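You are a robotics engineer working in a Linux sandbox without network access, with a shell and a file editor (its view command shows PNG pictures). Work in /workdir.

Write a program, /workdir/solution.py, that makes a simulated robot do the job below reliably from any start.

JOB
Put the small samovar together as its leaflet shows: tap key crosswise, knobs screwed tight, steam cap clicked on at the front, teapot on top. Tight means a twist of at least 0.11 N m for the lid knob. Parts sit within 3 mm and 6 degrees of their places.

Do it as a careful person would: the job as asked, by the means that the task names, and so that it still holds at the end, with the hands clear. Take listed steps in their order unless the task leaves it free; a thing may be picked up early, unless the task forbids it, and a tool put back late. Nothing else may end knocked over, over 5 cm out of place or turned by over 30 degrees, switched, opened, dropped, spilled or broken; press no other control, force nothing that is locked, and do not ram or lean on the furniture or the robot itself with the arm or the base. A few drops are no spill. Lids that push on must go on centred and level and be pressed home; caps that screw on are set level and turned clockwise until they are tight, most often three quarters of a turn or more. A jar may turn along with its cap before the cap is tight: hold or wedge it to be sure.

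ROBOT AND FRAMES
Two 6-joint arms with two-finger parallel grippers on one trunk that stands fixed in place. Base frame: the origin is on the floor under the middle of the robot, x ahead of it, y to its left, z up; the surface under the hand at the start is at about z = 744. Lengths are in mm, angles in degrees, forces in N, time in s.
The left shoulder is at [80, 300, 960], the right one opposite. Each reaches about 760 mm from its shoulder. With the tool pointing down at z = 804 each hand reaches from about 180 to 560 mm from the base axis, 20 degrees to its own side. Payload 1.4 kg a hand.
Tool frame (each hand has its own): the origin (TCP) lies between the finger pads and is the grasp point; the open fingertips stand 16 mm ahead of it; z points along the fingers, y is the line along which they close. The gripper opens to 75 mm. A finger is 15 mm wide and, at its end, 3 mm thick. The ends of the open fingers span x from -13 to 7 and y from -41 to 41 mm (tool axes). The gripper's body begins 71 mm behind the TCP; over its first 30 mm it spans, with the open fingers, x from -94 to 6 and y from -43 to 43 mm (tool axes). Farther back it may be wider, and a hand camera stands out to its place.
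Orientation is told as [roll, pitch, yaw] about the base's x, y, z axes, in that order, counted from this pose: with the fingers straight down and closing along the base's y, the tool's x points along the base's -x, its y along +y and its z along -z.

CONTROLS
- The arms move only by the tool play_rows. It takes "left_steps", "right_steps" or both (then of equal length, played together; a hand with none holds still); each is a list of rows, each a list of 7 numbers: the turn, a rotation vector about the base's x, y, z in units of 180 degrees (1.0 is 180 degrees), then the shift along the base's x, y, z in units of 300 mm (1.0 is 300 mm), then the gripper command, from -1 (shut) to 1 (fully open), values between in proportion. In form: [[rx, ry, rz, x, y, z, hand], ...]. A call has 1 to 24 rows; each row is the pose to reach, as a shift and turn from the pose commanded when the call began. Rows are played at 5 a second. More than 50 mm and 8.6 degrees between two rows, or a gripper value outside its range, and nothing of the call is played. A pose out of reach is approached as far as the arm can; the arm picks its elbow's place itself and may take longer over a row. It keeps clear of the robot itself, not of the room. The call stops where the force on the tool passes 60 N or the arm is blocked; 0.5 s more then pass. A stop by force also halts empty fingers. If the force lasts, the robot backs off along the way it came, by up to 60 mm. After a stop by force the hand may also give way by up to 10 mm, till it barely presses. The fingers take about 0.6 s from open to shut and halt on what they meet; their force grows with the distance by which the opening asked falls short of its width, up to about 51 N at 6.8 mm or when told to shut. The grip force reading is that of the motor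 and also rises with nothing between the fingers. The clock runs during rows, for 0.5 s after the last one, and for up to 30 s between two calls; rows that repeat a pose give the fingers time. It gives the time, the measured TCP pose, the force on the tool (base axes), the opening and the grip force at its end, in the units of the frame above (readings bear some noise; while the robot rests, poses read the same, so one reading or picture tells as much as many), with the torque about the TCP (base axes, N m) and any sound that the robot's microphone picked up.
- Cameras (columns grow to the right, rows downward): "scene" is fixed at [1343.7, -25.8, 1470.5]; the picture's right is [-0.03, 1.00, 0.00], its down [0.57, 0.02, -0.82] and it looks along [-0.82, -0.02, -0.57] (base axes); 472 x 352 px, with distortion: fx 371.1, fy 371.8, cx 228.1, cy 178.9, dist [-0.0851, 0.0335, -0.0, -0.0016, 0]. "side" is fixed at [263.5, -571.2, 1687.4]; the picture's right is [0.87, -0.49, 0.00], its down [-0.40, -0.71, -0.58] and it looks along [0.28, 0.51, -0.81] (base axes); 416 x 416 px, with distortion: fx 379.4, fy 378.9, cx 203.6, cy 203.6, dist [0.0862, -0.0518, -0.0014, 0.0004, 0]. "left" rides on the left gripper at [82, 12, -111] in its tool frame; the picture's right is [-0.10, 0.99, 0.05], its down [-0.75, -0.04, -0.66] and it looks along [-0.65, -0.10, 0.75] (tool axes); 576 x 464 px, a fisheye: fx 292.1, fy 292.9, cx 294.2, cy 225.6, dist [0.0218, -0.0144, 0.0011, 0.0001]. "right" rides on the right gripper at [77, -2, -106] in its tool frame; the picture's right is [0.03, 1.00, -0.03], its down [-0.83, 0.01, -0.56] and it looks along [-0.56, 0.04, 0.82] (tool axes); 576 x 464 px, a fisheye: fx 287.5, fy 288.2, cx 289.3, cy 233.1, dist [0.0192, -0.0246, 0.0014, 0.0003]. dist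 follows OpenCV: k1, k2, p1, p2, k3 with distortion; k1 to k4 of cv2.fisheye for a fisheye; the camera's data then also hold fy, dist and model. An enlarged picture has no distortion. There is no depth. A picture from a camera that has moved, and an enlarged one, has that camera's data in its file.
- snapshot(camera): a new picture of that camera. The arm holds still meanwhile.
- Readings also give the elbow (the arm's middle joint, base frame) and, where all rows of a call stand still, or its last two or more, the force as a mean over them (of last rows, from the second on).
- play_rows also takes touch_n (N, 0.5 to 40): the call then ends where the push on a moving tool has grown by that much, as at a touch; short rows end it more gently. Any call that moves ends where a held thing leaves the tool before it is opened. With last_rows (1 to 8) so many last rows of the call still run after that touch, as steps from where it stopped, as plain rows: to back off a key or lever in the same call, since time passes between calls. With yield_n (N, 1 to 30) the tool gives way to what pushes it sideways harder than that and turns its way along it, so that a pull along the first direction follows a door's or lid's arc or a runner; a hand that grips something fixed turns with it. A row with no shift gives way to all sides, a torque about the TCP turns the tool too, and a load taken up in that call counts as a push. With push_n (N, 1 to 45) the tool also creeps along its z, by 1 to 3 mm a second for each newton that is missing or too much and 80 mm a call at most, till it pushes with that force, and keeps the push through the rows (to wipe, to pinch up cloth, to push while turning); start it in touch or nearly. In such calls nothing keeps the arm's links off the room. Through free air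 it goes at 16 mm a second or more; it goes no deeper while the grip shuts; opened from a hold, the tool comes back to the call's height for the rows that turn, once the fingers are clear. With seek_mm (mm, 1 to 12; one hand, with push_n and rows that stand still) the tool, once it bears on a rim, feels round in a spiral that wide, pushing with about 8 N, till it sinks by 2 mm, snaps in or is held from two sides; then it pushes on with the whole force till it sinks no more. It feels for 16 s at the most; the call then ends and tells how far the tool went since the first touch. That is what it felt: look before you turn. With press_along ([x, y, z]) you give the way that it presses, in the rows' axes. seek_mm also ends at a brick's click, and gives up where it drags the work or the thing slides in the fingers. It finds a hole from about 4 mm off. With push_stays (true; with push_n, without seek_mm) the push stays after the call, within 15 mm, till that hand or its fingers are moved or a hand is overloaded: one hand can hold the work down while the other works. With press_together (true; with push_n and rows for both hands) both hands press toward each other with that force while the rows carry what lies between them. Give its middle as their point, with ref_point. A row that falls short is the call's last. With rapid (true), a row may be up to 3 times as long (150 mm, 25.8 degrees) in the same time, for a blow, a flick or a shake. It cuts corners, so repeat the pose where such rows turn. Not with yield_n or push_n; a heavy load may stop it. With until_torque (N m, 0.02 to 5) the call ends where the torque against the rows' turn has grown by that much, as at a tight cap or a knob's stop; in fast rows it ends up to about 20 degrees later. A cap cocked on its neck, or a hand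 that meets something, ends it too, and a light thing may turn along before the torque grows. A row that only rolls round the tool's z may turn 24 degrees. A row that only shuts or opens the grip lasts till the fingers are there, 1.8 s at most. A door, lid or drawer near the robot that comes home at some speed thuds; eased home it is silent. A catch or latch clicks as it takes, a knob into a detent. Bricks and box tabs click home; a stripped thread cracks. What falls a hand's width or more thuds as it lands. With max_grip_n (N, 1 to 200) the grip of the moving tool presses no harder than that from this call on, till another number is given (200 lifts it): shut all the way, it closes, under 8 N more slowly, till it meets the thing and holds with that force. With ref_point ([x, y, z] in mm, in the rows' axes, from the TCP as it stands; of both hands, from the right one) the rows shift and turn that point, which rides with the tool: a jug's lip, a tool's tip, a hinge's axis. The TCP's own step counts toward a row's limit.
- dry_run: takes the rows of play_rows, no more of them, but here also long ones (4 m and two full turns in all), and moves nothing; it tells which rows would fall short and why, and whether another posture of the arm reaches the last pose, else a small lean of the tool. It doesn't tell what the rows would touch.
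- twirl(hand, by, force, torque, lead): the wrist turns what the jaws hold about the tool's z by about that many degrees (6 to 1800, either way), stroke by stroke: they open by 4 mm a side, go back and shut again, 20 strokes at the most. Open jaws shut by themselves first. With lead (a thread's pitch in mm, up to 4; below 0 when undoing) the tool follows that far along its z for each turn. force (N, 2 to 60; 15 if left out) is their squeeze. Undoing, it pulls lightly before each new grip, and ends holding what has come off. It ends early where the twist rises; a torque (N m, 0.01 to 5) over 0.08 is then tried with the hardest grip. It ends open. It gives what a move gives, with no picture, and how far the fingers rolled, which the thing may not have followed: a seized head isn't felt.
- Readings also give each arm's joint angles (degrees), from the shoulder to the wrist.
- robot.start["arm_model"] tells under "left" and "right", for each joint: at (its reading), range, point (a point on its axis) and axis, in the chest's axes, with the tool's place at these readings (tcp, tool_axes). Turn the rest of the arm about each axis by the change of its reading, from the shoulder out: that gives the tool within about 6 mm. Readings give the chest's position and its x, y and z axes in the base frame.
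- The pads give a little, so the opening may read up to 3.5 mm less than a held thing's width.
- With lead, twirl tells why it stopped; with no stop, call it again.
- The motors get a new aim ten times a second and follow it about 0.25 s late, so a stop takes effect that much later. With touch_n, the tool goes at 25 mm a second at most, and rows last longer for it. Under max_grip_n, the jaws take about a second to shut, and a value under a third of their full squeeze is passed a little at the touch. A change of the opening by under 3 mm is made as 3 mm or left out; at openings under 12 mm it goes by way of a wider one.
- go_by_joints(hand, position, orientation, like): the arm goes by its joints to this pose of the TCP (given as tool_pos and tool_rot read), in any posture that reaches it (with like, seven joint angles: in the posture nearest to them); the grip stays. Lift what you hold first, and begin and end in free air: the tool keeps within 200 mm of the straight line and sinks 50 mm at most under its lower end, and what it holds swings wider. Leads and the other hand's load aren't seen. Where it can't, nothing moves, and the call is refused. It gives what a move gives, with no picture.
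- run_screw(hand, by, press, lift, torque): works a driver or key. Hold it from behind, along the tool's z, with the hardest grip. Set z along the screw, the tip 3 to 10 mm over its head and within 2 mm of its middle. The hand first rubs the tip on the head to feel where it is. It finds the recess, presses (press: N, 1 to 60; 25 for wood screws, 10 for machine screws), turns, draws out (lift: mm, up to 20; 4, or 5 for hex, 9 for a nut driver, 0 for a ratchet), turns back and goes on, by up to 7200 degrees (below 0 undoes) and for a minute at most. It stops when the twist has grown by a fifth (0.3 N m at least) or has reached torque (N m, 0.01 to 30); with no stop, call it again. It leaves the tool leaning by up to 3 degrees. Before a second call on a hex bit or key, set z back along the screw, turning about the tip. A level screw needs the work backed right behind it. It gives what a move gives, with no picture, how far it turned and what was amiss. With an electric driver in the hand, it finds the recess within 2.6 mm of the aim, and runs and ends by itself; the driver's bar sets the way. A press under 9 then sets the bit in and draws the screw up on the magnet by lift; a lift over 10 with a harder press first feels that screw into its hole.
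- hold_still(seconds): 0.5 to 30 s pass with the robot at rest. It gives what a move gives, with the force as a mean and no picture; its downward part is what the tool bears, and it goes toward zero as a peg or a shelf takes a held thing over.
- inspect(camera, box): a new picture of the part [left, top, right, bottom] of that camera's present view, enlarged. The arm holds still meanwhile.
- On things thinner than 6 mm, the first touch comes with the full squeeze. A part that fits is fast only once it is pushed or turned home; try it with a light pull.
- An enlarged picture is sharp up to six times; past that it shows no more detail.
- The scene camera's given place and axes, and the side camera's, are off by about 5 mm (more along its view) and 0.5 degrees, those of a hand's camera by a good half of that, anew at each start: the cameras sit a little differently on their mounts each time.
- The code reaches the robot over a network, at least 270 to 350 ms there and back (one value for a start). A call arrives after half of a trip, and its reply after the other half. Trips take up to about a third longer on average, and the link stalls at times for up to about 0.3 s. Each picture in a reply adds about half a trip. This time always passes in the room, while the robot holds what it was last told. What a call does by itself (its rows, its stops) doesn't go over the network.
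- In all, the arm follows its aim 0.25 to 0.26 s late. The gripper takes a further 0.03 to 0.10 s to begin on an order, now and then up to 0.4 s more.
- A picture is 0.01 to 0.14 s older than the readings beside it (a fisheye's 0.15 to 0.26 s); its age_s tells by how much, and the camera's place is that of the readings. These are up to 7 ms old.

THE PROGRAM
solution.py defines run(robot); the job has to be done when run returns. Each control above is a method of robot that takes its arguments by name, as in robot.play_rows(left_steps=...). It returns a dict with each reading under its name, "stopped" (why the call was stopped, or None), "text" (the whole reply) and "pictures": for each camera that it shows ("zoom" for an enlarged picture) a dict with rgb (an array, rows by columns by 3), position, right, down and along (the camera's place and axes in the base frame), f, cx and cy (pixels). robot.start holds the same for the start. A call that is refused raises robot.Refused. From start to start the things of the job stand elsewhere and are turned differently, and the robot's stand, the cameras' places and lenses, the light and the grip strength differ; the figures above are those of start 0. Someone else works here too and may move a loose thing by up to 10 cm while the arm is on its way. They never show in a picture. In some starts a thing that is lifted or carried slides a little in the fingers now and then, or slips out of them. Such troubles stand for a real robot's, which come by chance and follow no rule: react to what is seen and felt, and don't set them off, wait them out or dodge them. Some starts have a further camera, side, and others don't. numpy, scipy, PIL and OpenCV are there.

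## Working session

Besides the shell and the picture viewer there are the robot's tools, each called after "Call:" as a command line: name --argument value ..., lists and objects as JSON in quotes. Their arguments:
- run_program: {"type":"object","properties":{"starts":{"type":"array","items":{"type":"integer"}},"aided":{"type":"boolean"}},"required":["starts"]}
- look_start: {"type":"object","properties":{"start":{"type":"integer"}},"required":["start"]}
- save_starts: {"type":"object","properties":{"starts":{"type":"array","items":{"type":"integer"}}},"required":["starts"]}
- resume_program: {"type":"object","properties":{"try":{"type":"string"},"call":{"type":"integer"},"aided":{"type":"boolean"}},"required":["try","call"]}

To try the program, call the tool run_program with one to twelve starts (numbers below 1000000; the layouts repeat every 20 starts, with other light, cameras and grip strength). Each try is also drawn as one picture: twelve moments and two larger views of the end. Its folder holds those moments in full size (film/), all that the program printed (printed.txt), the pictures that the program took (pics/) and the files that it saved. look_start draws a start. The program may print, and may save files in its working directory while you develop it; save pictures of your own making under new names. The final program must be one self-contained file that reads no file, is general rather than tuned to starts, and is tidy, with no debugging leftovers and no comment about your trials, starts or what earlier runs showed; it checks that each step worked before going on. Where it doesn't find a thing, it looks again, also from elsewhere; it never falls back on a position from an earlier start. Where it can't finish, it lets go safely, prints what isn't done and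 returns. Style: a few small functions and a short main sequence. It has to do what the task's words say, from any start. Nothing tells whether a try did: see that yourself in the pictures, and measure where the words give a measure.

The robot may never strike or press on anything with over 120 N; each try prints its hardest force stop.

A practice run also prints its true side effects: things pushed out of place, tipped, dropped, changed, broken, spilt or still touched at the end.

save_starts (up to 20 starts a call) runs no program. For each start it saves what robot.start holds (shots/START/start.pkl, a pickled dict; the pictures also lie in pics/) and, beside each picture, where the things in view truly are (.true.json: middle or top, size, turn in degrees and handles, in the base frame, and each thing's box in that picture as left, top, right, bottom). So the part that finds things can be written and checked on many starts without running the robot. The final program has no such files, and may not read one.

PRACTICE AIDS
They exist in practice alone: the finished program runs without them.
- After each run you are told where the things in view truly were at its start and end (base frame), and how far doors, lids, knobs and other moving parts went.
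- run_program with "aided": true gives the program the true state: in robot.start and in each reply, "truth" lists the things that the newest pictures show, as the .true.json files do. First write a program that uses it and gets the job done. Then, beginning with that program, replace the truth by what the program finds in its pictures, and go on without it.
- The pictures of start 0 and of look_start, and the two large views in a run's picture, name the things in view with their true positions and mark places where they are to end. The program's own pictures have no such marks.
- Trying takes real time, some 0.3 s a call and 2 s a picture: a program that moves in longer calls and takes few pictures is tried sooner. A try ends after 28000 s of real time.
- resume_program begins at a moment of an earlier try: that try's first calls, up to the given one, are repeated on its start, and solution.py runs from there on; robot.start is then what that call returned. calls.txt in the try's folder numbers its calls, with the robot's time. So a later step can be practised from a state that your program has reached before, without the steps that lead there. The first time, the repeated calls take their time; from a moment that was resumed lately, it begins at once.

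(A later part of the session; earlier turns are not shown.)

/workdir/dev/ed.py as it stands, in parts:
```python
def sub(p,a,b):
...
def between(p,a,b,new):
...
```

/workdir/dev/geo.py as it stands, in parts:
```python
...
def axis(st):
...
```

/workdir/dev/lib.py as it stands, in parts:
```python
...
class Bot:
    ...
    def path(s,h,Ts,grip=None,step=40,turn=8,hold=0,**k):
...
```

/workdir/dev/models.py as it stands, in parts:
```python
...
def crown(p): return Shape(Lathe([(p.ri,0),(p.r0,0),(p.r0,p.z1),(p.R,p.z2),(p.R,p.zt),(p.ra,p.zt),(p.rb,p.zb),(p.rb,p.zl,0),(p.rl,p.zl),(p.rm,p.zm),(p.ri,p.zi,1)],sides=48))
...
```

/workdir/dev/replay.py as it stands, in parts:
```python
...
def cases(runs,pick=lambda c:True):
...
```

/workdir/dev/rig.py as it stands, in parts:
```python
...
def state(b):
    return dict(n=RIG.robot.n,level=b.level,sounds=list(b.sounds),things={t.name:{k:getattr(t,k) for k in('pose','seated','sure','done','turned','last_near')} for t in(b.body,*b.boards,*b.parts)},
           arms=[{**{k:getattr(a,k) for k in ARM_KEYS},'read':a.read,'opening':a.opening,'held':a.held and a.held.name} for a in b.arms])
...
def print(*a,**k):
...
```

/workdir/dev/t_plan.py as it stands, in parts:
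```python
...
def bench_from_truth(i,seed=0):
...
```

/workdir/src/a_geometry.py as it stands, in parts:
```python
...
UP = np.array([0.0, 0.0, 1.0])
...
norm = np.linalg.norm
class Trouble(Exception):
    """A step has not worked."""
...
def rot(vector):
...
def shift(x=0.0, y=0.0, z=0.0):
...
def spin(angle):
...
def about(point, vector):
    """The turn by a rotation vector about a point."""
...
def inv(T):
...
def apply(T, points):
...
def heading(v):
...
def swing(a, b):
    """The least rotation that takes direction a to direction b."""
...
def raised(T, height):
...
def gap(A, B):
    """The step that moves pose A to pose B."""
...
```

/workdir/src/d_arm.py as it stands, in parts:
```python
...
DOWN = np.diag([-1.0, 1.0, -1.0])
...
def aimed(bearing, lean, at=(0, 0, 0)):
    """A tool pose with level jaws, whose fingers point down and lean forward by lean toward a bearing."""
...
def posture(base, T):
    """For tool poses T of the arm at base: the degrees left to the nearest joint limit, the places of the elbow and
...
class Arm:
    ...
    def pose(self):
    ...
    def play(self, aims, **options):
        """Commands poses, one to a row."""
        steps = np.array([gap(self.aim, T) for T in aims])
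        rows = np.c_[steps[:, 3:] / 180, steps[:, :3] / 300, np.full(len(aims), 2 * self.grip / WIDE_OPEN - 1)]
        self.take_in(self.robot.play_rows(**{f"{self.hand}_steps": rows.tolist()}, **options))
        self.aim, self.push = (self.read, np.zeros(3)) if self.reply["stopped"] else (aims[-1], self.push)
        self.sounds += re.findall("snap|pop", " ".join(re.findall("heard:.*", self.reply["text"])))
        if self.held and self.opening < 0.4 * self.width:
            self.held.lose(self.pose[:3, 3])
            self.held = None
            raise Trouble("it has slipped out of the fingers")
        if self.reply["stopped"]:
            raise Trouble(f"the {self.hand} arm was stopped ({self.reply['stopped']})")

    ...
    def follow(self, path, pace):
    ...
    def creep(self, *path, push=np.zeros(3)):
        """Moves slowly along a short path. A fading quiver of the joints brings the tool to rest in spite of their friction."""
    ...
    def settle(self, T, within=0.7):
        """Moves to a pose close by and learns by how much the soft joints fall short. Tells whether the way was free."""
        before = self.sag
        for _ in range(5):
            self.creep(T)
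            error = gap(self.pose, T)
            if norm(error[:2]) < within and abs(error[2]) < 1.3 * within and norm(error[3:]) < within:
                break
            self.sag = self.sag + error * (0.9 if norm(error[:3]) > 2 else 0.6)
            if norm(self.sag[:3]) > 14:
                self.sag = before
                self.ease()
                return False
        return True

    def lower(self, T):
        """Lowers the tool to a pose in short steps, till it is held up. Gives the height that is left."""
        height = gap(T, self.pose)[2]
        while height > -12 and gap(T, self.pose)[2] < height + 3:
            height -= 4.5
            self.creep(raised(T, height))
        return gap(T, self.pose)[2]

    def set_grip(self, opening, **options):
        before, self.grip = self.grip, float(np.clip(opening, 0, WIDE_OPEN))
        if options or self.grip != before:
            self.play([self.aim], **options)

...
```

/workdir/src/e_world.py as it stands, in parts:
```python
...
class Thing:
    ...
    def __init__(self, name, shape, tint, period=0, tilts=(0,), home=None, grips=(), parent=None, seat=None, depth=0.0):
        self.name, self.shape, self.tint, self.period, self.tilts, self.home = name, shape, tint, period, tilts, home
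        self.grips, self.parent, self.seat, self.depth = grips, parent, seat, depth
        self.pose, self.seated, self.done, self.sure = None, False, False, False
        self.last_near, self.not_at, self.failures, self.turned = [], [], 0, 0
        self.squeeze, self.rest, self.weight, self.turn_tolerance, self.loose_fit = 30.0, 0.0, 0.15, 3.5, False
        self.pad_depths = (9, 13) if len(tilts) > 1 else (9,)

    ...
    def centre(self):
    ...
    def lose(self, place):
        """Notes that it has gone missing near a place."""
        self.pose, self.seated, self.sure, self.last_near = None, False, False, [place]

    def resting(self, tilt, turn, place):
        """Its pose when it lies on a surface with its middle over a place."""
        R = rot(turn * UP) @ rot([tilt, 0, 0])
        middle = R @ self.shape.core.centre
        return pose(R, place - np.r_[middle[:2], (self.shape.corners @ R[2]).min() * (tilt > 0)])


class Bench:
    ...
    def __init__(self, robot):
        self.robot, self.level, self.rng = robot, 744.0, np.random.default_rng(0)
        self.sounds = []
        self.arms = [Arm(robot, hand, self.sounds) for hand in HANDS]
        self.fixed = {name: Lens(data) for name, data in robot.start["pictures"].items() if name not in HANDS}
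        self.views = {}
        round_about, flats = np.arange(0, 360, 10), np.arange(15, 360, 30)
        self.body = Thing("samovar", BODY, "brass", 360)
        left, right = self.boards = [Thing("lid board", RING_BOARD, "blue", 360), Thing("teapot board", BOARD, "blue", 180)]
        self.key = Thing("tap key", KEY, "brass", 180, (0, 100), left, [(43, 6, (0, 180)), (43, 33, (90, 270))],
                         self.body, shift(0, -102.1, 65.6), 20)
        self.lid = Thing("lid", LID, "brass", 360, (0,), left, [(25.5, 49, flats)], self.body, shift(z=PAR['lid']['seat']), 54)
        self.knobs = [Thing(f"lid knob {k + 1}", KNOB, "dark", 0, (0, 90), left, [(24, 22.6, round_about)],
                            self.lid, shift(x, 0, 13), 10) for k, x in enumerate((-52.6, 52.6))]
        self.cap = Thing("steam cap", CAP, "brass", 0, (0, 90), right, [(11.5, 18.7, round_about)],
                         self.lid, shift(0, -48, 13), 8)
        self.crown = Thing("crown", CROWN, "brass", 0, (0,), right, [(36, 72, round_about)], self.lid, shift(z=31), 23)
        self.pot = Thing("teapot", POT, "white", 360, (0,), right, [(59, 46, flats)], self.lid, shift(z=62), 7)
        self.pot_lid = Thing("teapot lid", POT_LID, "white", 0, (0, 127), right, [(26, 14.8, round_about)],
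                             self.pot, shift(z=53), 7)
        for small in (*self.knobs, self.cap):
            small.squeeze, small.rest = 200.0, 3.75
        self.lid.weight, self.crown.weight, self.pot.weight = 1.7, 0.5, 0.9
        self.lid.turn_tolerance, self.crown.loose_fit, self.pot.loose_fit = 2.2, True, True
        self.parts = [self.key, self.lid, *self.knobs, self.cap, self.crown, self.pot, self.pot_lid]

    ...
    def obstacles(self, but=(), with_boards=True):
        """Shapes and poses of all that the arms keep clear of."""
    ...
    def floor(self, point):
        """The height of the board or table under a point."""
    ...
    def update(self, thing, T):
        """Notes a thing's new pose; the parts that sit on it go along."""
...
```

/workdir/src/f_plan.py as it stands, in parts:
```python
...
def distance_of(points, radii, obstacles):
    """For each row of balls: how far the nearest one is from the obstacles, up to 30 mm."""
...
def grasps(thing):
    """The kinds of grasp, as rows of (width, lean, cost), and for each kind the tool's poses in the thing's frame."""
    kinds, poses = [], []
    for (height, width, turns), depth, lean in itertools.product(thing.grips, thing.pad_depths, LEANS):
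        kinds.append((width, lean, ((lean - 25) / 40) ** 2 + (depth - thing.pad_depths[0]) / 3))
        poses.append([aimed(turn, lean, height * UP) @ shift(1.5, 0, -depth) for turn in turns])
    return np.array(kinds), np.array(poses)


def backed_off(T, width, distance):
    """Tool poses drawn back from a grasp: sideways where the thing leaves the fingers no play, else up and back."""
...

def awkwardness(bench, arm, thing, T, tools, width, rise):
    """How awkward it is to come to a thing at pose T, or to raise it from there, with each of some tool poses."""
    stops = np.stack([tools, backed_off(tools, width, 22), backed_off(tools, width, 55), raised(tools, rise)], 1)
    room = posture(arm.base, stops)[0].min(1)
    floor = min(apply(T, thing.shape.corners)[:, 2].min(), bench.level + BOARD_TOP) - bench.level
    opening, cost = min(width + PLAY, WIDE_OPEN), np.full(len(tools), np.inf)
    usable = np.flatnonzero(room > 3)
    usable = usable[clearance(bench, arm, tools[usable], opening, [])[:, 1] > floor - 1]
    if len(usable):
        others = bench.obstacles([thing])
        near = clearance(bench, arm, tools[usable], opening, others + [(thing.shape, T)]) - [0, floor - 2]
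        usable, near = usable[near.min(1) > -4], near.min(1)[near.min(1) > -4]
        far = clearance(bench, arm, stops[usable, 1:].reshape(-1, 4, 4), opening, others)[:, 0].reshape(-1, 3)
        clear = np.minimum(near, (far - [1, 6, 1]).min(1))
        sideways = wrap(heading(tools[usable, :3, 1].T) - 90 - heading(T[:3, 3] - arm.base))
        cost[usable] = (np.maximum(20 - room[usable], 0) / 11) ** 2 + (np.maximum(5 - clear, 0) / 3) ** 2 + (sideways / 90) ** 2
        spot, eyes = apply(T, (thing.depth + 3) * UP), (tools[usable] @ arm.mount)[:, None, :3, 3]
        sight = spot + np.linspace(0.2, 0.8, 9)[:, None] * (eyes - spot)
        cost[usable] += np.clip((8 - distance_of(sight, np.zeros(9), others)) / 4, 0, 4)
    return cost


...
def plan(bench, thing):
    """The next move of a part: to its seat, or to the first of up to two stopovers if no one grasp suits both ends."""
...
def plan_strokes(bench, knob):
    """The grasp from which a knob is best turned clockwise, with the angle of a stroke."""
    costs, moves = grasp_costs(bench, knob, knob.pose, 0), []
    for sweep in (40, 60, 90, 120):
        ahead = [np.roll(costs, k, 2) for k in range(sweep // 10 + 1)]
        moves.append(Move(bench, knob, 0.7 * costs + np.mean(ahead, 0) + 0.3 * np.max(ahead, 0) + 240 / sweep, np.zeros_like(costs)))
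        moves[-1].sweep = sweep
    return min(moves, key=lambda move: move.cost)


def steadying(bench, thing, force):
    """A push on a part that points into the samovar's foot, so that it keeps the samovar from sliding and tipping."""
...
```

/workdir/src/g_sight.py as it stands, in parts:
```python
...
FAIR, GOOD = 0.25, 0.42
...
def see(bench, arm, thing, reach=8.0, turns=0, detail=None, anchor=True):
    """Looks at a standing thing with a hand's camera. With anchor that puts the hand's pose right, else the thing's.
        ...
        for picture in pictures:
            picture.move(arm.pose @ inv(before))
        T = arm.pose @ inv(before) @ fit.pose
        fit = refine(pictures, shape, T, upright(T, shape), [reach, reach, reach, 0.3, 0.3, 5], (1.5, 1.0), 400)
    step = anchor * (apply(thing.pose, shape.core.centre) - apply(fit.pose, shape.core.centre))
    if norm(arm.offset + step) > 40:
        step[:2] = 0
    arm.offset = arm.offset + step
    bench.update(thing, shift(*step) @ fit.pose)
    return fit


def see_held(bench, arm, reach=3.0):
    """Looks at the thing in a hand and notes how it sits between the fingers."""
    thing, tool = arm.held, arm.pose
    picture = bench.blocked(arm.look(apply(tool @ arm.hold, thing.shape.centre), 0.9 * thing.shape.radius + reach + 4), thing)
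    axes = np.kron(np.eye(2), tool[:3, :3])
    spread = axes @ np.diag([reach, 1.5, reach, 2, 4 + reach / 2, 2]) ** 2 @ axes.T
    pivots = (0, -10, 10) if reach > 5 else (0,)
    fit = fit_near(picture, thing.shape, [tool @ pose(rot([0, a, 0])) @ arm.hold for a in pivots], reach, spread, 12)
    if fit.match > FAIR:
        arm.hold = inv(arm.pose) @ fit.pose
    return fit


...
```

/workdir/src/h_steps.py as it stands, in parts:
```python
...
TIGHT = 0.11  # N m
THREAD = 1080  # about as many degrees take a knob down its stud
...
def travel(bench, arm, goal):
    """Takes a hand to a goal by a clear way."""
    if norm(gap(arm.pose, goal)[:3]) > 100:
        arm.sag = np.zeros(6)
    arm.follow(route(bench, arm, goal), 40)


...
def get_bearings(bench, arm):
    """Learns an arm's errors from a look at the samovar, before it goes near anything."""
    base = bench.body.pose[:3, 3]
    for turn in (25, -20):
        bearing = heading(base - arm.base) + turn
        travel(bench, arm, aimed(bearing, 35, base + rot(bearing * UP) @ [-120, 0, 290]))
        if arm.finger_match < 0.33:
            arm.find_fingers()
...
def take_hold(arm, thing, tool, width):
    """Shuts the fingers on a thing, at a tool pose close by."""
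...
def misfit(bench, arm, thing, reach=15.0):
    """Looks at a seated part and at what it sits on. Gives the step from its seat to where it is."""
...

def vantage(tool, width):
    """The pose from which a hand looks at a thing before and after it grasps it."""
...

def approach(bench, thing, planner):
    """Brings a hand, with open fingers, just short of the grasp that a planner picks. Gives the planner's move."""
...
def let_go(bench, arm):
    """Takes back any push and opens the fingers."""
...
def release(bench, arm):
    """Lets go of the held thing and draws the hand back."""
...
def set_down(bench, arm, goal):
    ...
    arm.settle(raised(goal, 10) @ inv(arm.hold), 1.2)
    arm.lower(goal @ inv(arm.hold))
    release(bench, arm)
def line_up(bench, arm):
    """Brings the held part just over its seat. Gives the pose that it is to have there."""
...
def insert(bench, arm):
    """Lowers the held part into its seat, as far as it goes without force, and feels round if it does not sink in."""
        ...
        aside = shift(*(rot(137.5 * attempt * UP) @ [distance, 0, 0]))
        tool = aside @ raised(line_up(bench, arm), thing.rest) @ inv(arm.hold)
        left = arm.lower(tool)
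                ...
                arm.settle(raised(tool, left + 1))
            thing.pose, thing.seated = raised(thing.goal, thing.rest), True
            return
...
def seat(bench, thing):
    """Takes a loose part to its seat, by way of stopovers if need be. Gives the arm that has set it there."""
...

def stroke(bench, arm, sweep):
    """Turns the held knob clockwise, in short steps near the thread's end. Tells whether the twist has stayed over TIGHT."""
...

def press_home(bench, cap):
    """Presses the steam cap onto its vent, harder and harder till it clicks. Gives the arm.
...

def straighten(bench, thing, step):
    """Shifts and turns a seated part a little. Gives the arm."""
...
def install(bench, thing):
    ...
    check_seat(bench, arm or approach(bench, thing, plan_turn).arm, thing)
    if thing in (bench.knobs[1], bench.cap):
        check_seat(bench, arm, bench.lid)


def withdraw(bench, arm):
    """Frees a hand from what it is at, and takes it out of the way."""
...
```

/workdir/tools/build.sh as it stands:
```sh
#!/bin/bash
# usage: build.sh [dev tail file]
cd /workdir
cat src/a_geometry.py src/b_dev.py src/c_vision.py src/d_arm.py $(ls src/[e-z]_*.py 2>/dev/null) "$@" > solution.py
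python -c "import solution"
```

View /tmp/o.jpg

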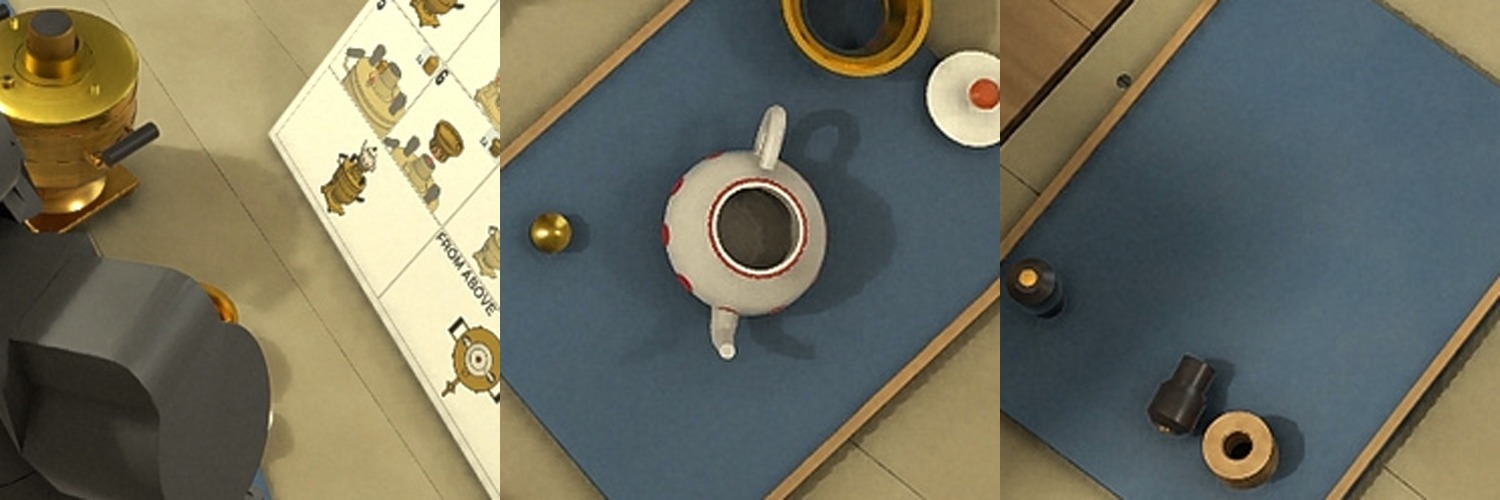

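```bash
cd /workdir && python - <<'E'
import sys; sys.path.insert(0,'dev')
from ed import *
sub('src/d_arm.py','''        self.aim, self.push = (self.read, np.zeros(3)) if self.reply["stopped"] else (aims[-1], self.push)
''','''        cut_short = self.reply["stopped"] or "out of reach" * ("out of reach" in self.reply["text"])
        self.aim, self.push = (self.read, np.zeros(3)) if cut_short else (aims[-1], self.push)
''')
sub('src/d_arm.py','''        if self.reply["stopped"]:
            raise Trouble(f"the {self.hand} arm was stopped ({self.reply['stopped']})")''','''        if cut_short:
            raise Trouble(f"the {self.hand} arm has stopped short: {cut_short}")''')
sub('src/d_arm.py','if norm(self.sag[:3]) > 14:','if norm((self.sag - before)[:3]) > 14:')
between('src/d_arm.py','    def lower(','    def set_grip','''    def lower(self, T, beyond):
        """Lowers the tool to a pose, or up to some way beyond it, till it is held up. Gives the height that is left."""
        height = gap(T, self.pose)[2]
        while height > -beyond and gap(T, self.pose)[2] < height + 3:
            height = max(height - 4.5, -beyond)
            self.creep(raised(T, height))
        return gap(T, self.pose)[2]

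''')
sub('src/h_steps.py','''    if norm(gap(arm.pose, goal)[:3]) > 100:
        arm.sag = np.zeros(6)
''','')
sub('src/h_steps.py','''        travel(bench, arm, aimed(bearing, 35, base + rot(bearing * UP) @ [-120, 0, 290]))
''','''        tools = np.array([aimed(bearing, 35, base + rot(bearing * UP) @ [-back, 0, 290]) for back in range(120, 400, 10)])
        travel(bench, arm, tools[np.minimum(posture(arm.base, tools)[0], 6).argmax()])
''')
sub('src/h_steps.py','arm.lower(goal @ inv(arm.hold))','arm.lower(goal @ inv(arm.hold), 12)')
between('src/h_steps.py','        tool = aside @ raised(line_up','            thing.pose, thing.seated','''        left = arm.lower(aside @ raised(line_up(bench, arm), thing.rest) @ inv(arm.hold), 0 if thing.loose_fit else 12)
        if left < 2.5:
''')
between('src/h_steps.py','def vantage','def approach','')
sub('src/f_plan.py','''def awkwardness(''','''def vantage(T, width):
    """The tool poses from which a hand looks at a thing before and after a grasp."""
    return raised(backed_off(T, width, 55), 15)


def awkwardness(''')
sub('src/f_plan.py','backed_off(tools, width, 55), raised(tools, rise)]','vantage(tools, width), raised(tools, rise)]')
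sub('src/f_plan.py','usable = np.flatnonzero(room > 3)','usable = np.flatnonzero((room > 3) & (abs(tools[:, 2, 1]) < 0.6))')
sub('src/f_plan.py','''    return np.array(kinds), np.array(poses)''','''    if len(thing.tilts) > 1 and not thing.period:  # lying, it may also be taken by its two ends
        for side in (-90, 90):
            kinds.append((2 * thing.shape.centre[2], 90, 2))
            poses.append([spin(turn) @ pose(rot([side, 0, 0]) @ DOWN, thing.shape.centre) @ shift(1.5, 0, -10) for turn in turns])
    return np.array(kinds), np.array(poses)''')
sub('src/f_plan.py','for sweep in (40, 60, 90, 120):','for sweep in (40, 60, 90, 120, 150):')
sub('src/f_plan.py','240 / sweep','360 / sweep')
between('src/h_steps.py','def stroke','def press_home','''def stroke(bench, arm, sweep, drift):
    """Turns the held knob clockwise and leads it back by its drift. Near the thread's end it goes in short steps and
    presses the samovar to the table. Tells whether the twist has stayed over TIGHT."""
    knob, start = arm.held, arm.pose
    angle, excess = 0, 0.0
    while angle < sweep + 10 * (excess > 0):
        free = THREAD - 30 - knob.turned
        step = min(free, sweep - angle) if free > 0 else 4 if excess else 8
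        arm.creep(*[shift(*(-drift * a / sweep)) @ about(knob.centre, -a * UP) @ start for a in range(angle, angle + step + 1, 2)],
                  push=steadying(bench, knob, 7 if free > 0 else 18))
        angle, knob.turned = angle + step, knob.turned + step
        excess = max(excess + arm.twist - TIGHT, 0) * (free <= 0)
        if excess > 0.15:
            return True
    return False


def screw_tight(bench, knob):
    """Turns a knob that sits on its stud, stroke by stroke, till it is tight. Gives the arm."""
    move = approach(bench, knob, plan_strokes)
    arm, place = move.arm, knob.centre
    while knob.turned < 2 * THREAD:
        take_hold(arm, knob, knob.pose @ move.grasp, move.width)
        knob.tight = stroke(bench, arm, move.sweep, (knob.centre - place)[:2])
        if knob.tight:
            release(bench, arm)
            return arm
        let_go(bench, arm)
        arm.follow([about(knob.centre, -a * UP) @ knob.pose @ move.grasp for a in range(move.sweep, -1, -5)], 9)
        if see(bench, arm, knob, anchor=False).match < FAIR:
            raise Trouble("it is not to be seen on its stud")
    knob.turned = THREAD
    raise Trouble("it does not come tight")


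''')
between('src/h_steps.py','def straighten','def withdraw','''def straighten(bench, thing, turn):
    """Turns a seated part about its axis. Gives the arm."""
    move = approach(bench, thing, plan_turn)
    take_hold(move.arm, thing, thing.pose @ move.grasp, move.width)
    move.arm.settle(about(thing.pose[:3, 3], turn * UP) @ move.arm.pose, 1.0)
    bench.update(thing, thing.pose @ spin(turn))
    release(bench, move.arm)
    return move.arm


def check_seat(bench, arm, thing):
    """Makes sure that a part sits in its place, and turns it straight if need be. Gives the arm that is at it."""
    for _ in range(8):
        *off, turn = misfit(bench, arm, thing)
        if norm(off) > 6 and not (thing.done or thing.rest):
            thing.seated = False
            raise Trouble("it does not sit in its place")
        if abs(turn) < thing.turn_tolerance:
            bench.update(thing, thing.goal @ spin(turn))
            return arm
        arm = straighten(bench, thing, -np.clip(turn, -30, 30))
    raise Trouble("it does not sit straight")


def install(bench, thing):
    """Puts a part in its place, makes it fast and checks it."""
    arm = None if thing.seated else seat(bench, thing)
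    if thing in bench.knobs and not thing.tight:
        arm = screw_tight(bench, thing)
    if thing is bench.cap and not bench.clicked:
        arm = press_home(bench, thing)
    arm = check_seat(bench, arm or approach(bench, thing, plan_turn).arm, thing)
    if thing.rest:
        check_seat(bench, arm, bench.lid)


''')
sub('src/h_steps.py','''    if thing.rest:
        check_seat''','''    if thing in (bench.knobs[1], bench.cap):
        check_seat''')
sub('src/e_world.py','self.pose, self.seated, self.done, self.sure = None, False, False, False','self.pose, self.sure, self.seated, self.tight, self.done = None, False, False, False, False')
sub('src/e_world.py','self.pose, self.seated, self.sure, self.last_near = None, False, False, [place]','self.pose, self.seated, self.sure, self.turned, self.last_near = None, False, False, 0, [place]')
sub('src/e_world.py','''        self.lid.turn_tolerance, self.crown.loose_fit, self.pot.loose_fit = 2.2, True, True
''','''        self.crown.loose_fit = self.pot.loose_fit = self.pot_lid.loose_fit = True
        self.lid.turn_tolerance = 2.2
''')
sub('src/e_world.py','''    def resting(''','''    def unspun(self, T, before):
        """A new pose; if the thing is round, without a turn about its axis from the pose before."""
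        return T if self.period else pose(swing(before[:3, 2], T[:3, 2]) @ before[:3, :3], T[:3, 3])

    def resting(''')
sub('src/g_sight.py','bench.update(thing, shift(*step) @ fit.pose)','bench.update(thing, thing.unspun(shift(*step) @ fit.pose, thing.pose))')
sub('src/g_sight.py','arm.hold = inv(arm.pose) @ fit.pose','arm.hold = thing.unspun(inv(arm.pose) @ fit.pose, arm.hold)')
sub('dev/rig.py',"'turned','last_near'","'turned','last_near','tight'")
E
tools/build.sh dev/rig.py dev/r1.py; cat > /tmp/t.py <<'E'
import sys; sys.path.insert(0,'/workdir/dev')
from replay import *
def nominal(c):
    ok=c['thing']=='lid' and c['before']['things']['lid knob 1']['done']
    if ok and int(sys.argv[1]):
        T=c['before']['things']; L=T['lid']['pose']
        for n,s in(('lid knob 1',(-52.6,0,13)),('lid knob 2',(52.6,0,13)),('steam cap',(0,-48,13)),('crown',(0,0,31))):
            if T[n]['done']: T[n]['pose']=L@shift(*s)
    return ok
print(' '.join('%s=%.2f'%(e['id'][4:],e['fit'].match) for e in cases(['028_7','028_15'],nominal)))
E
python /tmp/t.py 0 > /tmp/p0.txt & python /tmp/t.py 1; wait; cat /tmp/p0.txt
```

```text
15:349=0.53 15:353=0.51 15:362=0.52 15:367=0.53 15:379=0.53 15:383=0.55 15:393=0.54 15:399=0.49 15:411=0.51 15:416=0.51 15:430=0.54 15:570=0.43 15:573=0.48 15:578=0.55 15:581=0.55 15:595=0.52 15:614=0.49 15:619=0.41 15:630=0.46 15:662=0.46 15:665=0.44 15:681=0.47 15:689=0.48 15:708=0.49 15:726=0.48 15:731=0.43 15:748=0.30 15:751=0.38 15:766=0.49 15:772=0.33 15:775=0.48 15:789=0.53 7:282=0.45 7:286=0.45 7:303=0.55 7:428=0.52 7:431=0.51 7:435=0.53 7:438=0.51 7:452=0.53 7:468=0.52 7:472=0.55 7:485=0.47 7:509=0.49 7:512=0.50 7:527=0.49 7:532=0.47 7:552=0.47 7:569=0.39 7:574=0.37 7:589=0.43 7:592=0.42 7:605=0.40 7:608=0.42 7:626=0.38 7:640=0.43 7:647=0.42
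15:349=0.51 15:353=0.37 15:362=0.49 15:367=0.52 15:379=0.50 15:383=0.51 15:393=0.50 15:399=0.47 15:411=0.48 15:416=0.49 15:430=0.51 15:570=0.40 15:573=0.46 15:578=0.50 15:581=0.49 15:595=0.48 15:614=0.47 15:619=0.41 15:630=0.42 15:662=0.41 15:665=0.45 15:681=0.41 15:689=0.40 15:708=0.41 15:726=0.54 15:731=0.52 15:748=0.33 15:751=0.24 15:766=0.47 15:772=0.33 15:775=0.44 15:789=0.51 7:282=0.43 7:286=0.41 7:303=0.53 7:428=0.48 7:431=0.50 7:435=0.52 7:438=0.52 7:452=0.50 7:468=0.52 7:472=0.56 7:485=0.48 7:509=0.52 7:512=0.53 7:527=0.46 7:532=0.46 7:552=0.39 7:569=0.42 7:574=0.44 7:589=0.29 7:592=0.29 7:605=0.28 7:608=0.28 7:626=0.26 7:640=0.29 7:647=0.28
```

```bash
cd /workdir && tools/build.sh && cat > dev/t_lying.py <<'E'
from t_plan import *
import collections
names=sys.argv[2].split(','); N=int(sys.argv[3]); J=float(sys.argv[4]); C=collections.Counter(); t0=time.time()
for i in range(int(sys.argv[1]),20,2):
    b=bench_from_truth(i); rng=np.random.default_rng(i)
    for th in b.parts:
        if th.pose is None: continue
        if th.name in names:
            c=th.centre
            for _ in range(N):
                for _ in range(50):
                    p=c+rng.uniform(-J,J,3); p[2]=b.floor(p); turn=rng.uniform(0,360); tilt=rng.choice(th.tilts[1:]); T=th.resting(tilt,turn,p)
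                    if p[0]>200 and S.distance_of(S.apply(T,th.shape.corners)[None],np.zeros(len(th.shape.corners)),b.obstacles([th],False))[0]>0.5: break
                th.pose=T; o=''
                for k in range(4):
                    try: m=S.plan(b,th)
                    except S.Trouble as e: o+='FAIL'; break
                    o+=f"{m.arm.hand[0]}{m.lean:.0f}w{m.width:.0f}/{m.cost:.0f}"+('>' if m.stopover is not None else '')
                    if m.stopover is None: break
                    th.pose=m.stopover
                C[th.name,'FAIL' if 'FAIL' in o else o.count('>')]+=1
                if 'FAIL' in o or o.count('>')>1: print(i,th.name,p.round(),tilt,'axis %.0f'%S.heading(T[:,2]),o,flush=True)
        th.pose=th.goal; th.seated=True
print(sorted(C.items(),key=str),'%.0fs'%(time.time()-t0))
E
cd dev; A="tap key,lid knob 1,lid knob 2,steam cap,teapot lid"; python t_lying.py 0 "$A" 4 20 > /tmp/p0.txt & python t_lying.py 1 "$A" 4 20; wait; cat /tmp/p0.txt
```

```text
1 tap key [393. 180. 748.] 100 axis -108 FAIL
1 tap key [385. 159. 739.] 100 axis 57 FAIL
1 tap key [395. 143. 739.] 100 axis 104 FAIL
1 tap key [386. 174. 748.] 100 axis 73 FAIL
1 teapot lid [ 441. -212.  748.] 127 axis 84 FAIL
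1 teapot lid [ 435. -241.  748.] 127 axis -14 FAIL
3 tap key [351. 232. 738.] 100 axis 96 FAIL
3 teapot lid [ 584. -170.  747.] 127 axis -29 FAIL
3 teapot lid [ 578. -146.  747.] 127 axis 43 FAIL
3 teapot lid [ 550. -170.  747.] 127 axis -141 FAIL
5 tap key [436.  56. 746.] 100 axis 161 FAIL
5 teapot lid [ 619. -498.  737.] 127 axis -22 FAIL
5 teapot lid [ 615. -505.  737.] 127 axis -64 FAIL
5 teapot lid [ 616. -478.  737.] 127 axis 100 FAIL
7 tap key [344. 187. 752.] 100 axis -94 l100w33/24>l70w33/11>r30w6/0
7 teapot lid [ 513. -293.  752.] 127 axis 45 FAIL
7 teapot lid [ 497. -297.  752.] 127 axis -180 FAIL
9 tap key [306.  93. 739.] 100 axis -67 FAIL
9 tap key [342.  80. 739.] 100 axis 128 FAIL
9 teapot lid [ 402. -403.  739.] 127 axis 160 FAIL
11 tap key [371.  45. 752.] 100 axis -161 FAIL
11 teapot lid [ 529. -429.  752.] 127 axis 33 FAIL
11 teapot lid [ 536. -455.  752.] 127 axis -76 FAIL
11 teapot lid [ 549. -446.  752.] 127 axis 159 FAIL
13 tap key [285. 279. 752.] 100 axis 178 FAIL
13 teapot lid [ 520. -177.  752.] 127 axis -25 FAIL
13 teapot lid [ 531. -186.  752.] 127 axis 165 FAIL
15 tap key [273. 317. 757.] 100 axis -146 FAIL
15 tap key [272. 317. 757.] 100 axis -137 FAIL
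15 tap key [290. 315. 757.] 100 axis 171 FAIL
15 tap key [288. 318. 757.] 100 axis -18 FAIL
17 tap key [290. 102. 755.] 100 axis 130 FAIL
17 tap key [310.  88. 746.] 100 axis 127 FAIL
17 tap key [304. 111. 755.] 100 axis -26 FAIL
17 teapot lid [ 268. -326.  755.] 127 axis -164 FAIL
19 tap key [365.  86. 753.] 100 axis 67 FAIL
19 teapot lid [ 554. -450.  753.] 127 axis 158 FAIL
19 teapot lid [ 558. -446.  753.] 127 axis -12 FAIL
19 teapot lid [ 591. -449.  753.] 127 axis -15 FAIL
[(('lid knob 1', 0), 34), (('lid knob 1', 1), 6), (('lid knob 2', 0), 34), (('lid knob 2', 1), 6), (('steam cap', 0), 35), (('steam cap', 1), 5), (('tap key', 'FAIL'), 18), (('tap key', 0), 5), (('tap key', 1), 16), (('tap key', 2), 1), (('teapot lid', 'FAIL'), 20), (('teapot lid', 0), 20)] 163s
0 teapot lid [ 526. -281.  753.] 127 axis -9 FAIL
0 teapot lid [ 548. -269.  753.] 127 axis 59 FAIL
2 tap key [448.  23. 747.] 100 axis 38 FAIL
2 teapot lid [ 525. -535.  747.] 127 axis 115 FAIL
2 teapot lid [ 509. -557.  747.] 127 axis 3 FAIL
2 teapot lid [ 513. -552.  747.] 127 axis -8 FAIL
4 tap key [319.  33. 742.] 100 axis 152 FAIL
4 tap key [327.   8. 742.] 100 axis 175 FAIL
4 tap key [328.   1. 742.] 100 axis 30 FAIL
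4 teapot lid [ 335. -549.  742.] 127 axis 134 FAIL
4 teapot lid [ 323. -523.  742.] 127 axis -58 FAIL
4 teapot lid [ 342. -548.  742.] 127 axis -24 FAIL
6 tap key [269. 128. 739.] 100 axis 45 FAIL
6 tap key [286. 139. 739.] 100 axis 29 FAIL
6 tap key [274. 119. 739.] 100 axis -144 l100w33/20>l75w33/10>r20w6/1
6 tap key [247. 153. 748.] 100 axis -167 FAIL
6 teapot lid [ 248. -283.  739.] 127 axis -169 FAIL
8 tap key [316.  96. 739.] 100 axis 3 FAIL
8 teapot lid [ 507. -432.  730.] 127 axis -168 FAIL
8 teapot lid [ 483. -427.  739.] 127 axis -17 FAIL
10 tap key [374. 269. 747.] 100 axis -156 FAIL
10 tap key [371. 266. 747.] 100 axis 17 FAIL
12 tap key [396. -68. 740.] 100 axis -49 FAIL
12 teapot lid [ 500. -443.  749.] 127 axis -175 FAIL
12 teapot lid [ 495. -444.  749.] 127 axis -22 FAIL
14 tap key [315. 118. 745.] 100 axis 52 FAIL
14 teapot lid [ 505. -446.  745.] 127 axis -58 FAIL
16 tap key [474. 159. 756.] 100 axis 10 l95w33/30>l-60w33/14>l45w33/1
18 tap key [294. 131. 755.] 100 axis -58 FAIL
18 tap key [292. 135. 755.] 100 axis 116 FAIL
18 tap key [294. 106. 755.] 100 axis -97 l85w33/20>l75w33/8>r30w6/0
18 tap key [283. 101. 755.] 100 axis -176 FAIL
18 teapot lid [ 444. -338.  755.] 127 axis -162 FAIL
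[(('lid knob 1', 0), 37), (('lid knob 1', 1), 3), (('lid knob 2', 0), 30), (('lid knob 2', 1), 10), (('steam cap', 0), 35), (('steam cap', 1), 5), (('tap key', 'FAIL'), 15), (('tap key', 0), 7), (('tap key', 1), 15), (('tap key', 2), 3), (('teapot lid', 'FAIL'), 15), (('teapot lid', 0), 25)] 163s
```

```bash
cd /workdir; wc -l src/* dev/*.py tools/*; cat tools/build.sh; cat src/a_geometry.py src/b_dev.py
```

```text
   256 src/a_geometry.py
    12 src/b_dev.py
   288 src/c_vision.py
   224 src/d_arm.py
   157 src/e_world.py
   228 src/f_plan.py
   187 src/g_sight.py
   370 src/h_steps.py
    67 dev/bundle.py
    16 dev/cal2.py
    16 dev/cal3.py
    30 dev/calib.py
     4 dev/core.py
    10 dev/cp.py
     4 dev/ed.py
    19 dev/geo.py
   112 dev/lib.py
   107 dev/models.py
    23 dev/proxy.py
     1 dev/r1.py
    14 dev/r2.py
    43 dev/replay.py
   139 dev/rig.py
    34 dev/t_find.py
    24 dev/t_lying.py
    37 dev/t_plan.py
    30 dev/t_slack.py
    30 dev/t_stiff.py
    16 dev/t_survey.py
    16 dev/truth.py
    26 dev/vis.py
     5 tools/build.sh
    11 tools/fits.py
    12 tools/mont.py
    18 tools/raw.py
    14 tools/steps.py
     9 tools/texts.py
    10 tools/track.py
  2619 total
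#!/bin/bash
# usage: build.sh [dev tail file]
cd /workdir
cat src/a_geometry.py src/b_dev.py src/c_vision.py src/d_arm.py $(ls src/[e-z]_*.py 2>/dev/null) "$@" > solution.py
python -c "import solution"
"""Puts the small samovar together in the order of its leaflet.

Every part is a simple solid model. Its outline is fitted to enlarged pictures of the hands' cameras, which tells where
the part lies from the fingers, whatever the motors read. Lengths are in mm, angles in degrees, poses are 4 x 4 matrices.
"""
import contextlib
import copy
import heapq
import itertools
import re
from functools import cached_property, lru_cache

import cv2
import numpy as np
from scipy.spatial import ConvexHull
from scipy.spatial.transform import Rotation

UP = np.array([0.0, 0.0, 1.0])
HANDS = ("left", "right")
norm = np.linalg.norm


class Trouble(Exception):
    """A step has not worked."""


# ---------------------------------------------------------------- poses

def rot(vector):
    return Rotation.from_rotvec(np.radians(vector)).as_matrix()


def rotvec(R):
    return np.degrees(Rotation.from_matrix(R[:3, :3]).as_rotvec())


def pose(R=np.eye(3), at=(0, 0, 0)):
    T = np.eye(4)
    T[:3, :3], T[:3, 3] = R, at
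    return T


def shift(x=0.0, y=0.0, z=0.0):
    return pose(at=(x, y, z))


def spin(angle):
    return pose(rot(angle * UP))


def about(point, vector):
    """The turn by a rotation vector about a point."""
    R = rot(vector)
    return pose(R, point - R @ point)


def inv(T):
    return pose(T[:3, :3].T, -T[:3, :3].T @ T[:3, 3])


def apply(T, points):
    return np.asarray(points, float) @ T[:3, :3].T + T[:3, 3]


def unit(v):
    return v / (norm(v, axis=-1, keepdims=True) + 1e-12)


def wrap(angle, period=360):
    return (angle + period / 2) % period - period / 2


def heading(v):
    return np.degrees(np.arctan2(v[1], v[0]))


def angle_between(a, b):
    return np.degrees(np.arctan2(norm(np.cross(a, b)), np.dot(a, b)))


def swing(a, b):
    """The least rotation that takes direction a to direction b."""
    return rot(unit(np.cross(a, b)) * angle_between(a, b))


def moved(T, step):
    """T shifted by step[:3] and turned about its own origin by step[3:], both in the outer axes."""
    return pose(rot(step[3:]) @ T[:3, :3], T[:3, 3] + step[:3])


def raised(T, height):
    return shift(z=height) @ T


def gap(A, B):
    """The step that moves pose A to pose B."""
    return np.r_[B[:3, 3] - A[:3, 3], rotvec(B[:3, :3] @ A[:3, :3].T)]


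# ---------------------------------------------------------------- solids
# A solid has a bounding ball, a signed distance and edges. An edge is a row of: its two ends, the normals of its two
# faces, whether it is convex and whether it is a crease.

class Lathe:
    """A profile of (radius, height), running anticlockwise, turned about an axis.

    Sharp corners show as lines. A third value in a corner overrules that: 1 for a line, 0 for smooth, None for unseen.
    """

    def __init__(self, profile, at=(0, 0, 0), axis=UP, sides=40):
        self.corners, self.sides = profile, sides
        self.profile = np.array([c[:2] for c in profile], float)
        self.frame = pose(swing(UP, unit(np.array(axis, float))), at)
        self.low, self.high = self.profile[:, 1].min(), self.profile[:, 1].max()
        self.centre = apply(self.frame, (self.low + self.high) / 2 * UP)
        self.radius = np.hypot(self.profile[:, 0].max(), (self.high - self.low) / 2)

    @cached_property
    def edges(self):
        def ring(radius, height, offset=0.0):
            a = (np.arange(self.sides) + offset) * 2 * np.pi / self.sides
            return np.c_[radius * np.cos(a), radius * np.sin(a), np.full(self.sides, height)]

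        def add(a, b, n1, n2, convex, crease):
            R = self.frame[:3, :3]
            rows.append(np.c_[apply(self.frame, a), apply(self.frame, b), n1 @ R.T, n2 @ R.T,
                              np.tile([convex, crease], (self.sides, 1))])

        rows, ahead = [], np.roll(self.profile, -1, 0)
        along = unit(ahead - self.profile)
        for i, corner in enumerate(self.corners):
            (r0, z0), (r1, z1) = along[i - 1], along[i]
            crease = corner[2] if len(corner) > 2 else r0 * r1 + z0 * z1 < 0.9
            if corner[0] > 0 and crease is not None:
                add(ring(*corner[:2]), ring(*corner[:2], 1), ring(z0, -r0, 0.5), ring(z1, -r1, 0.5),
                    r0 * z1 - z0 * r1 > -1e-6, crease)
            if z1 > 0.05:
                add(ring(*corner[:2]), ring(*ahead[i]), ring(z1, -r1, -0.5), ring(z1, -r1, 0.5), True, False)
        return np.vstack(rows)

    @cached_property
    def field(self):
        size = np.ceil([4 * (self.high - self.low) + 240, 4 * self.profile[:, 0].max() + 120]).astype(int)
        mask = np.zeros(size, np.uint8)
        cv2.fillPoly(mask, [np.round(64 * (self.profile - [0, self.low - 30])).astype(np.int32)], 1, shift=4)
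        return (cv2.distanceTransform(1 - mask, cv2.DIST_L2, 5) - np.maximum(
            cv2.distanceTransform(mask, cv2.DIST_L2, 5) - 1, 0)) / 4

    def distance(self, points):
        q = apply(inv(self.frame), points)
        row, column = 4 * (q[..., 2] - self.low + 30) + 0.5, 4 * np.hypot(q[..., 0], q[..., 1]) + 0.5
        i, k = np.clip(row, 0, self.field.shape[0] - 1), np.minimum(column, self.field.shape[1] - 1)
        return self.field[i.astype(int), k.astype(int)] + np.maximum(abs(row - i), column - k) / 4


class Hull:
    """The convex solid round some points."""

    def __init__(self, points):
        points = np.array(points, float)
        hull = ConvexHull(points)
        self.planes = np.unique(hull.equations.round(5), axis=0)
        self.centre = (points.min(0) + points.max(0)) / 2
        self.radius = norm(points - self.centre, axis=1).max()
        normal = hull.equations[:, :3]
        self.edges = np.array([
            np.r_[points[np.delete(hull.simplices[i], k)].ravel(), normal[i], normal[j], 1, normal[i] @ normal[j] < 0.9]
            for i, around in enumerate(hull.neighbors) for k, j in enumerate(around)
            if i < j and normal[i] @ normal[j] < 0.9999])

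    def distance(self, points):
        return (points @ self.planes[:, :3].T + self.planes[:, 3]).max(-1)


class Placed:
    """A solid at another pose."""

    def __init__(self, solid, T):
        self.solid, self.back, self.centre, self.radius = solid, inv(T), apply(T, solid.centre), solid.radius
        a, b, first, second, flags = np.split(solid.edges, [3, 6, 9, 12], axis=1)
        self.edges = np.c_[apply(T, a), apply(T, b), first @ T[:3, :3].T, second @ T[:3, :3].T, flags]

    def distance(self, points):
        return self.solid.distance(apply(self.back, points))


def box(xs, ys, zs):
    return Hull(list(itertools.product(xs, ys, zs)))


def rod(a, b, radius, end_radius=None, ends=1):
    """A round bar from a to b; ends tells whether its ends show as lines."""
    length = norm(np.subtract(b, a))
    profile = [(0, 0), (radius, 0, ends), (end_radius or radius, length, ends), (0, length)]
    return Lathe(profile, a, np.subtract(b, a), 24)


def tube(points):
    """A bent bar through points of (x, y, z, radius)."""
    return [rod(a[:3], b[:3], a[3], b[3], None) for a, b in zip(points, points[1:])]


class Shape:
    """A thing made of solids.

    Its marks are the solids that show how an otherwise round thing is turned. Its bulk only takes up room.
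    """

    def __init__(self, *solids, marks=(), bulk=()):
        self.solids, self.plain, self.marked = [*solids, *marks, *bulk], solids, marks
        self.edges = np.vstack([s.edges for s in (*solids, *marks)])
        self.core = Shape(*solids, bulk=bulk) if marks else self
        self.marks = Shape(*marks, bulk=(*solids, *bulk)) if marks else None
        corners = np.vstack([self.edges[:, :3], self.edges[:, 3:6]])
        self.centre = (corners.min(0) + corners.max(0)) / 2
        self.corners = corners[ConvexHull(corners).vertices]
        self.radius = norm(self.corners - self.centre, axis=1).max()

    @cached_property
    def balls(self):
        """Rows of (x, y, z, radius) that fill the thing."""
        step = self.radius / 4.5
        grid = self.centre + step * np.array(list(itertools.product(range(-5, 6), repeat=3)))
        depth = self.distance(grid)
        return np.c_[grid, 0.6 * step - np.maximum(depth, 0)][depth < 0.55 * step]

    @cached_property
    def skin(self):
        """Some points spread through the thing's material."""
        points = self.centre + self.radius * np.random.default_rng(0).uniform(-1, 1, (20000, 3))
        return points[self.distance(points) < 0][:80]

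    def distance(self, points, reach=30.0):
        """The distance of each point from the thing, up to reach."""
        result = np.full(len(points), float(reach))
        for solid in self.solids:
            near = norm(points - solid.centre, axis=1) < solid.radius + reach
            if near.any():
                result[near] = np.minimum(result[near], solid.distance(points[near]))
        return result

    def hides(self, points, eye):
        """Which of the points the thing hides from the eye."""
        hidden = np.zeros(len(points), bool)
        way, length = unit(eye - points), norm(eye - points, axis=1)
        for solid in self.solids:
            middle = ((solid.centre - points) * way).sum(1)
            half = solid.radius ** 2 - ((solid.centre - points) ** 2).sum(1) + middle ** 2
            half = np.sqrt(np.maximum(half, 0))
            first, last = np.maximum(middle - half, 0), np.minimum(middle + half, length)
            test = np.flatnonzero((last > first) & ~hidden)
            if len(test):
                steps = np.linspace(0, 1, int(np.clip(solid.radius, 12, 48))) ** 1.4
                depth = first[test, None] + (last - first)[test, None] * steps
                hidden[test] = solid.distance(points[test, None] + depth[..., None] * way[test, None]).min(1) < -0.4
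        return hidden


import sys; sys.path.insert(0, '/workdir/dev')
import models as M
from functools import lru_cache
PAR = M.params()
SH = {n: M.build(n, PAR[n]) for n in PAR if n != 'fingers'}
@lru_cache(None)
def fingers(opening): return M.build('fingers', PAR['fingers'], opening)
BODY, KEY, LID, KNOB, CAP, CROWN, POT, POT_LID, BOARD = (SH[n] for n in 'body key lid knob cap crown pot potlid board'.split())
RING_BOARD = M.build('board', PAR['board'], 1)
RING = Shape(RING_BOARD.solids[-1])
```

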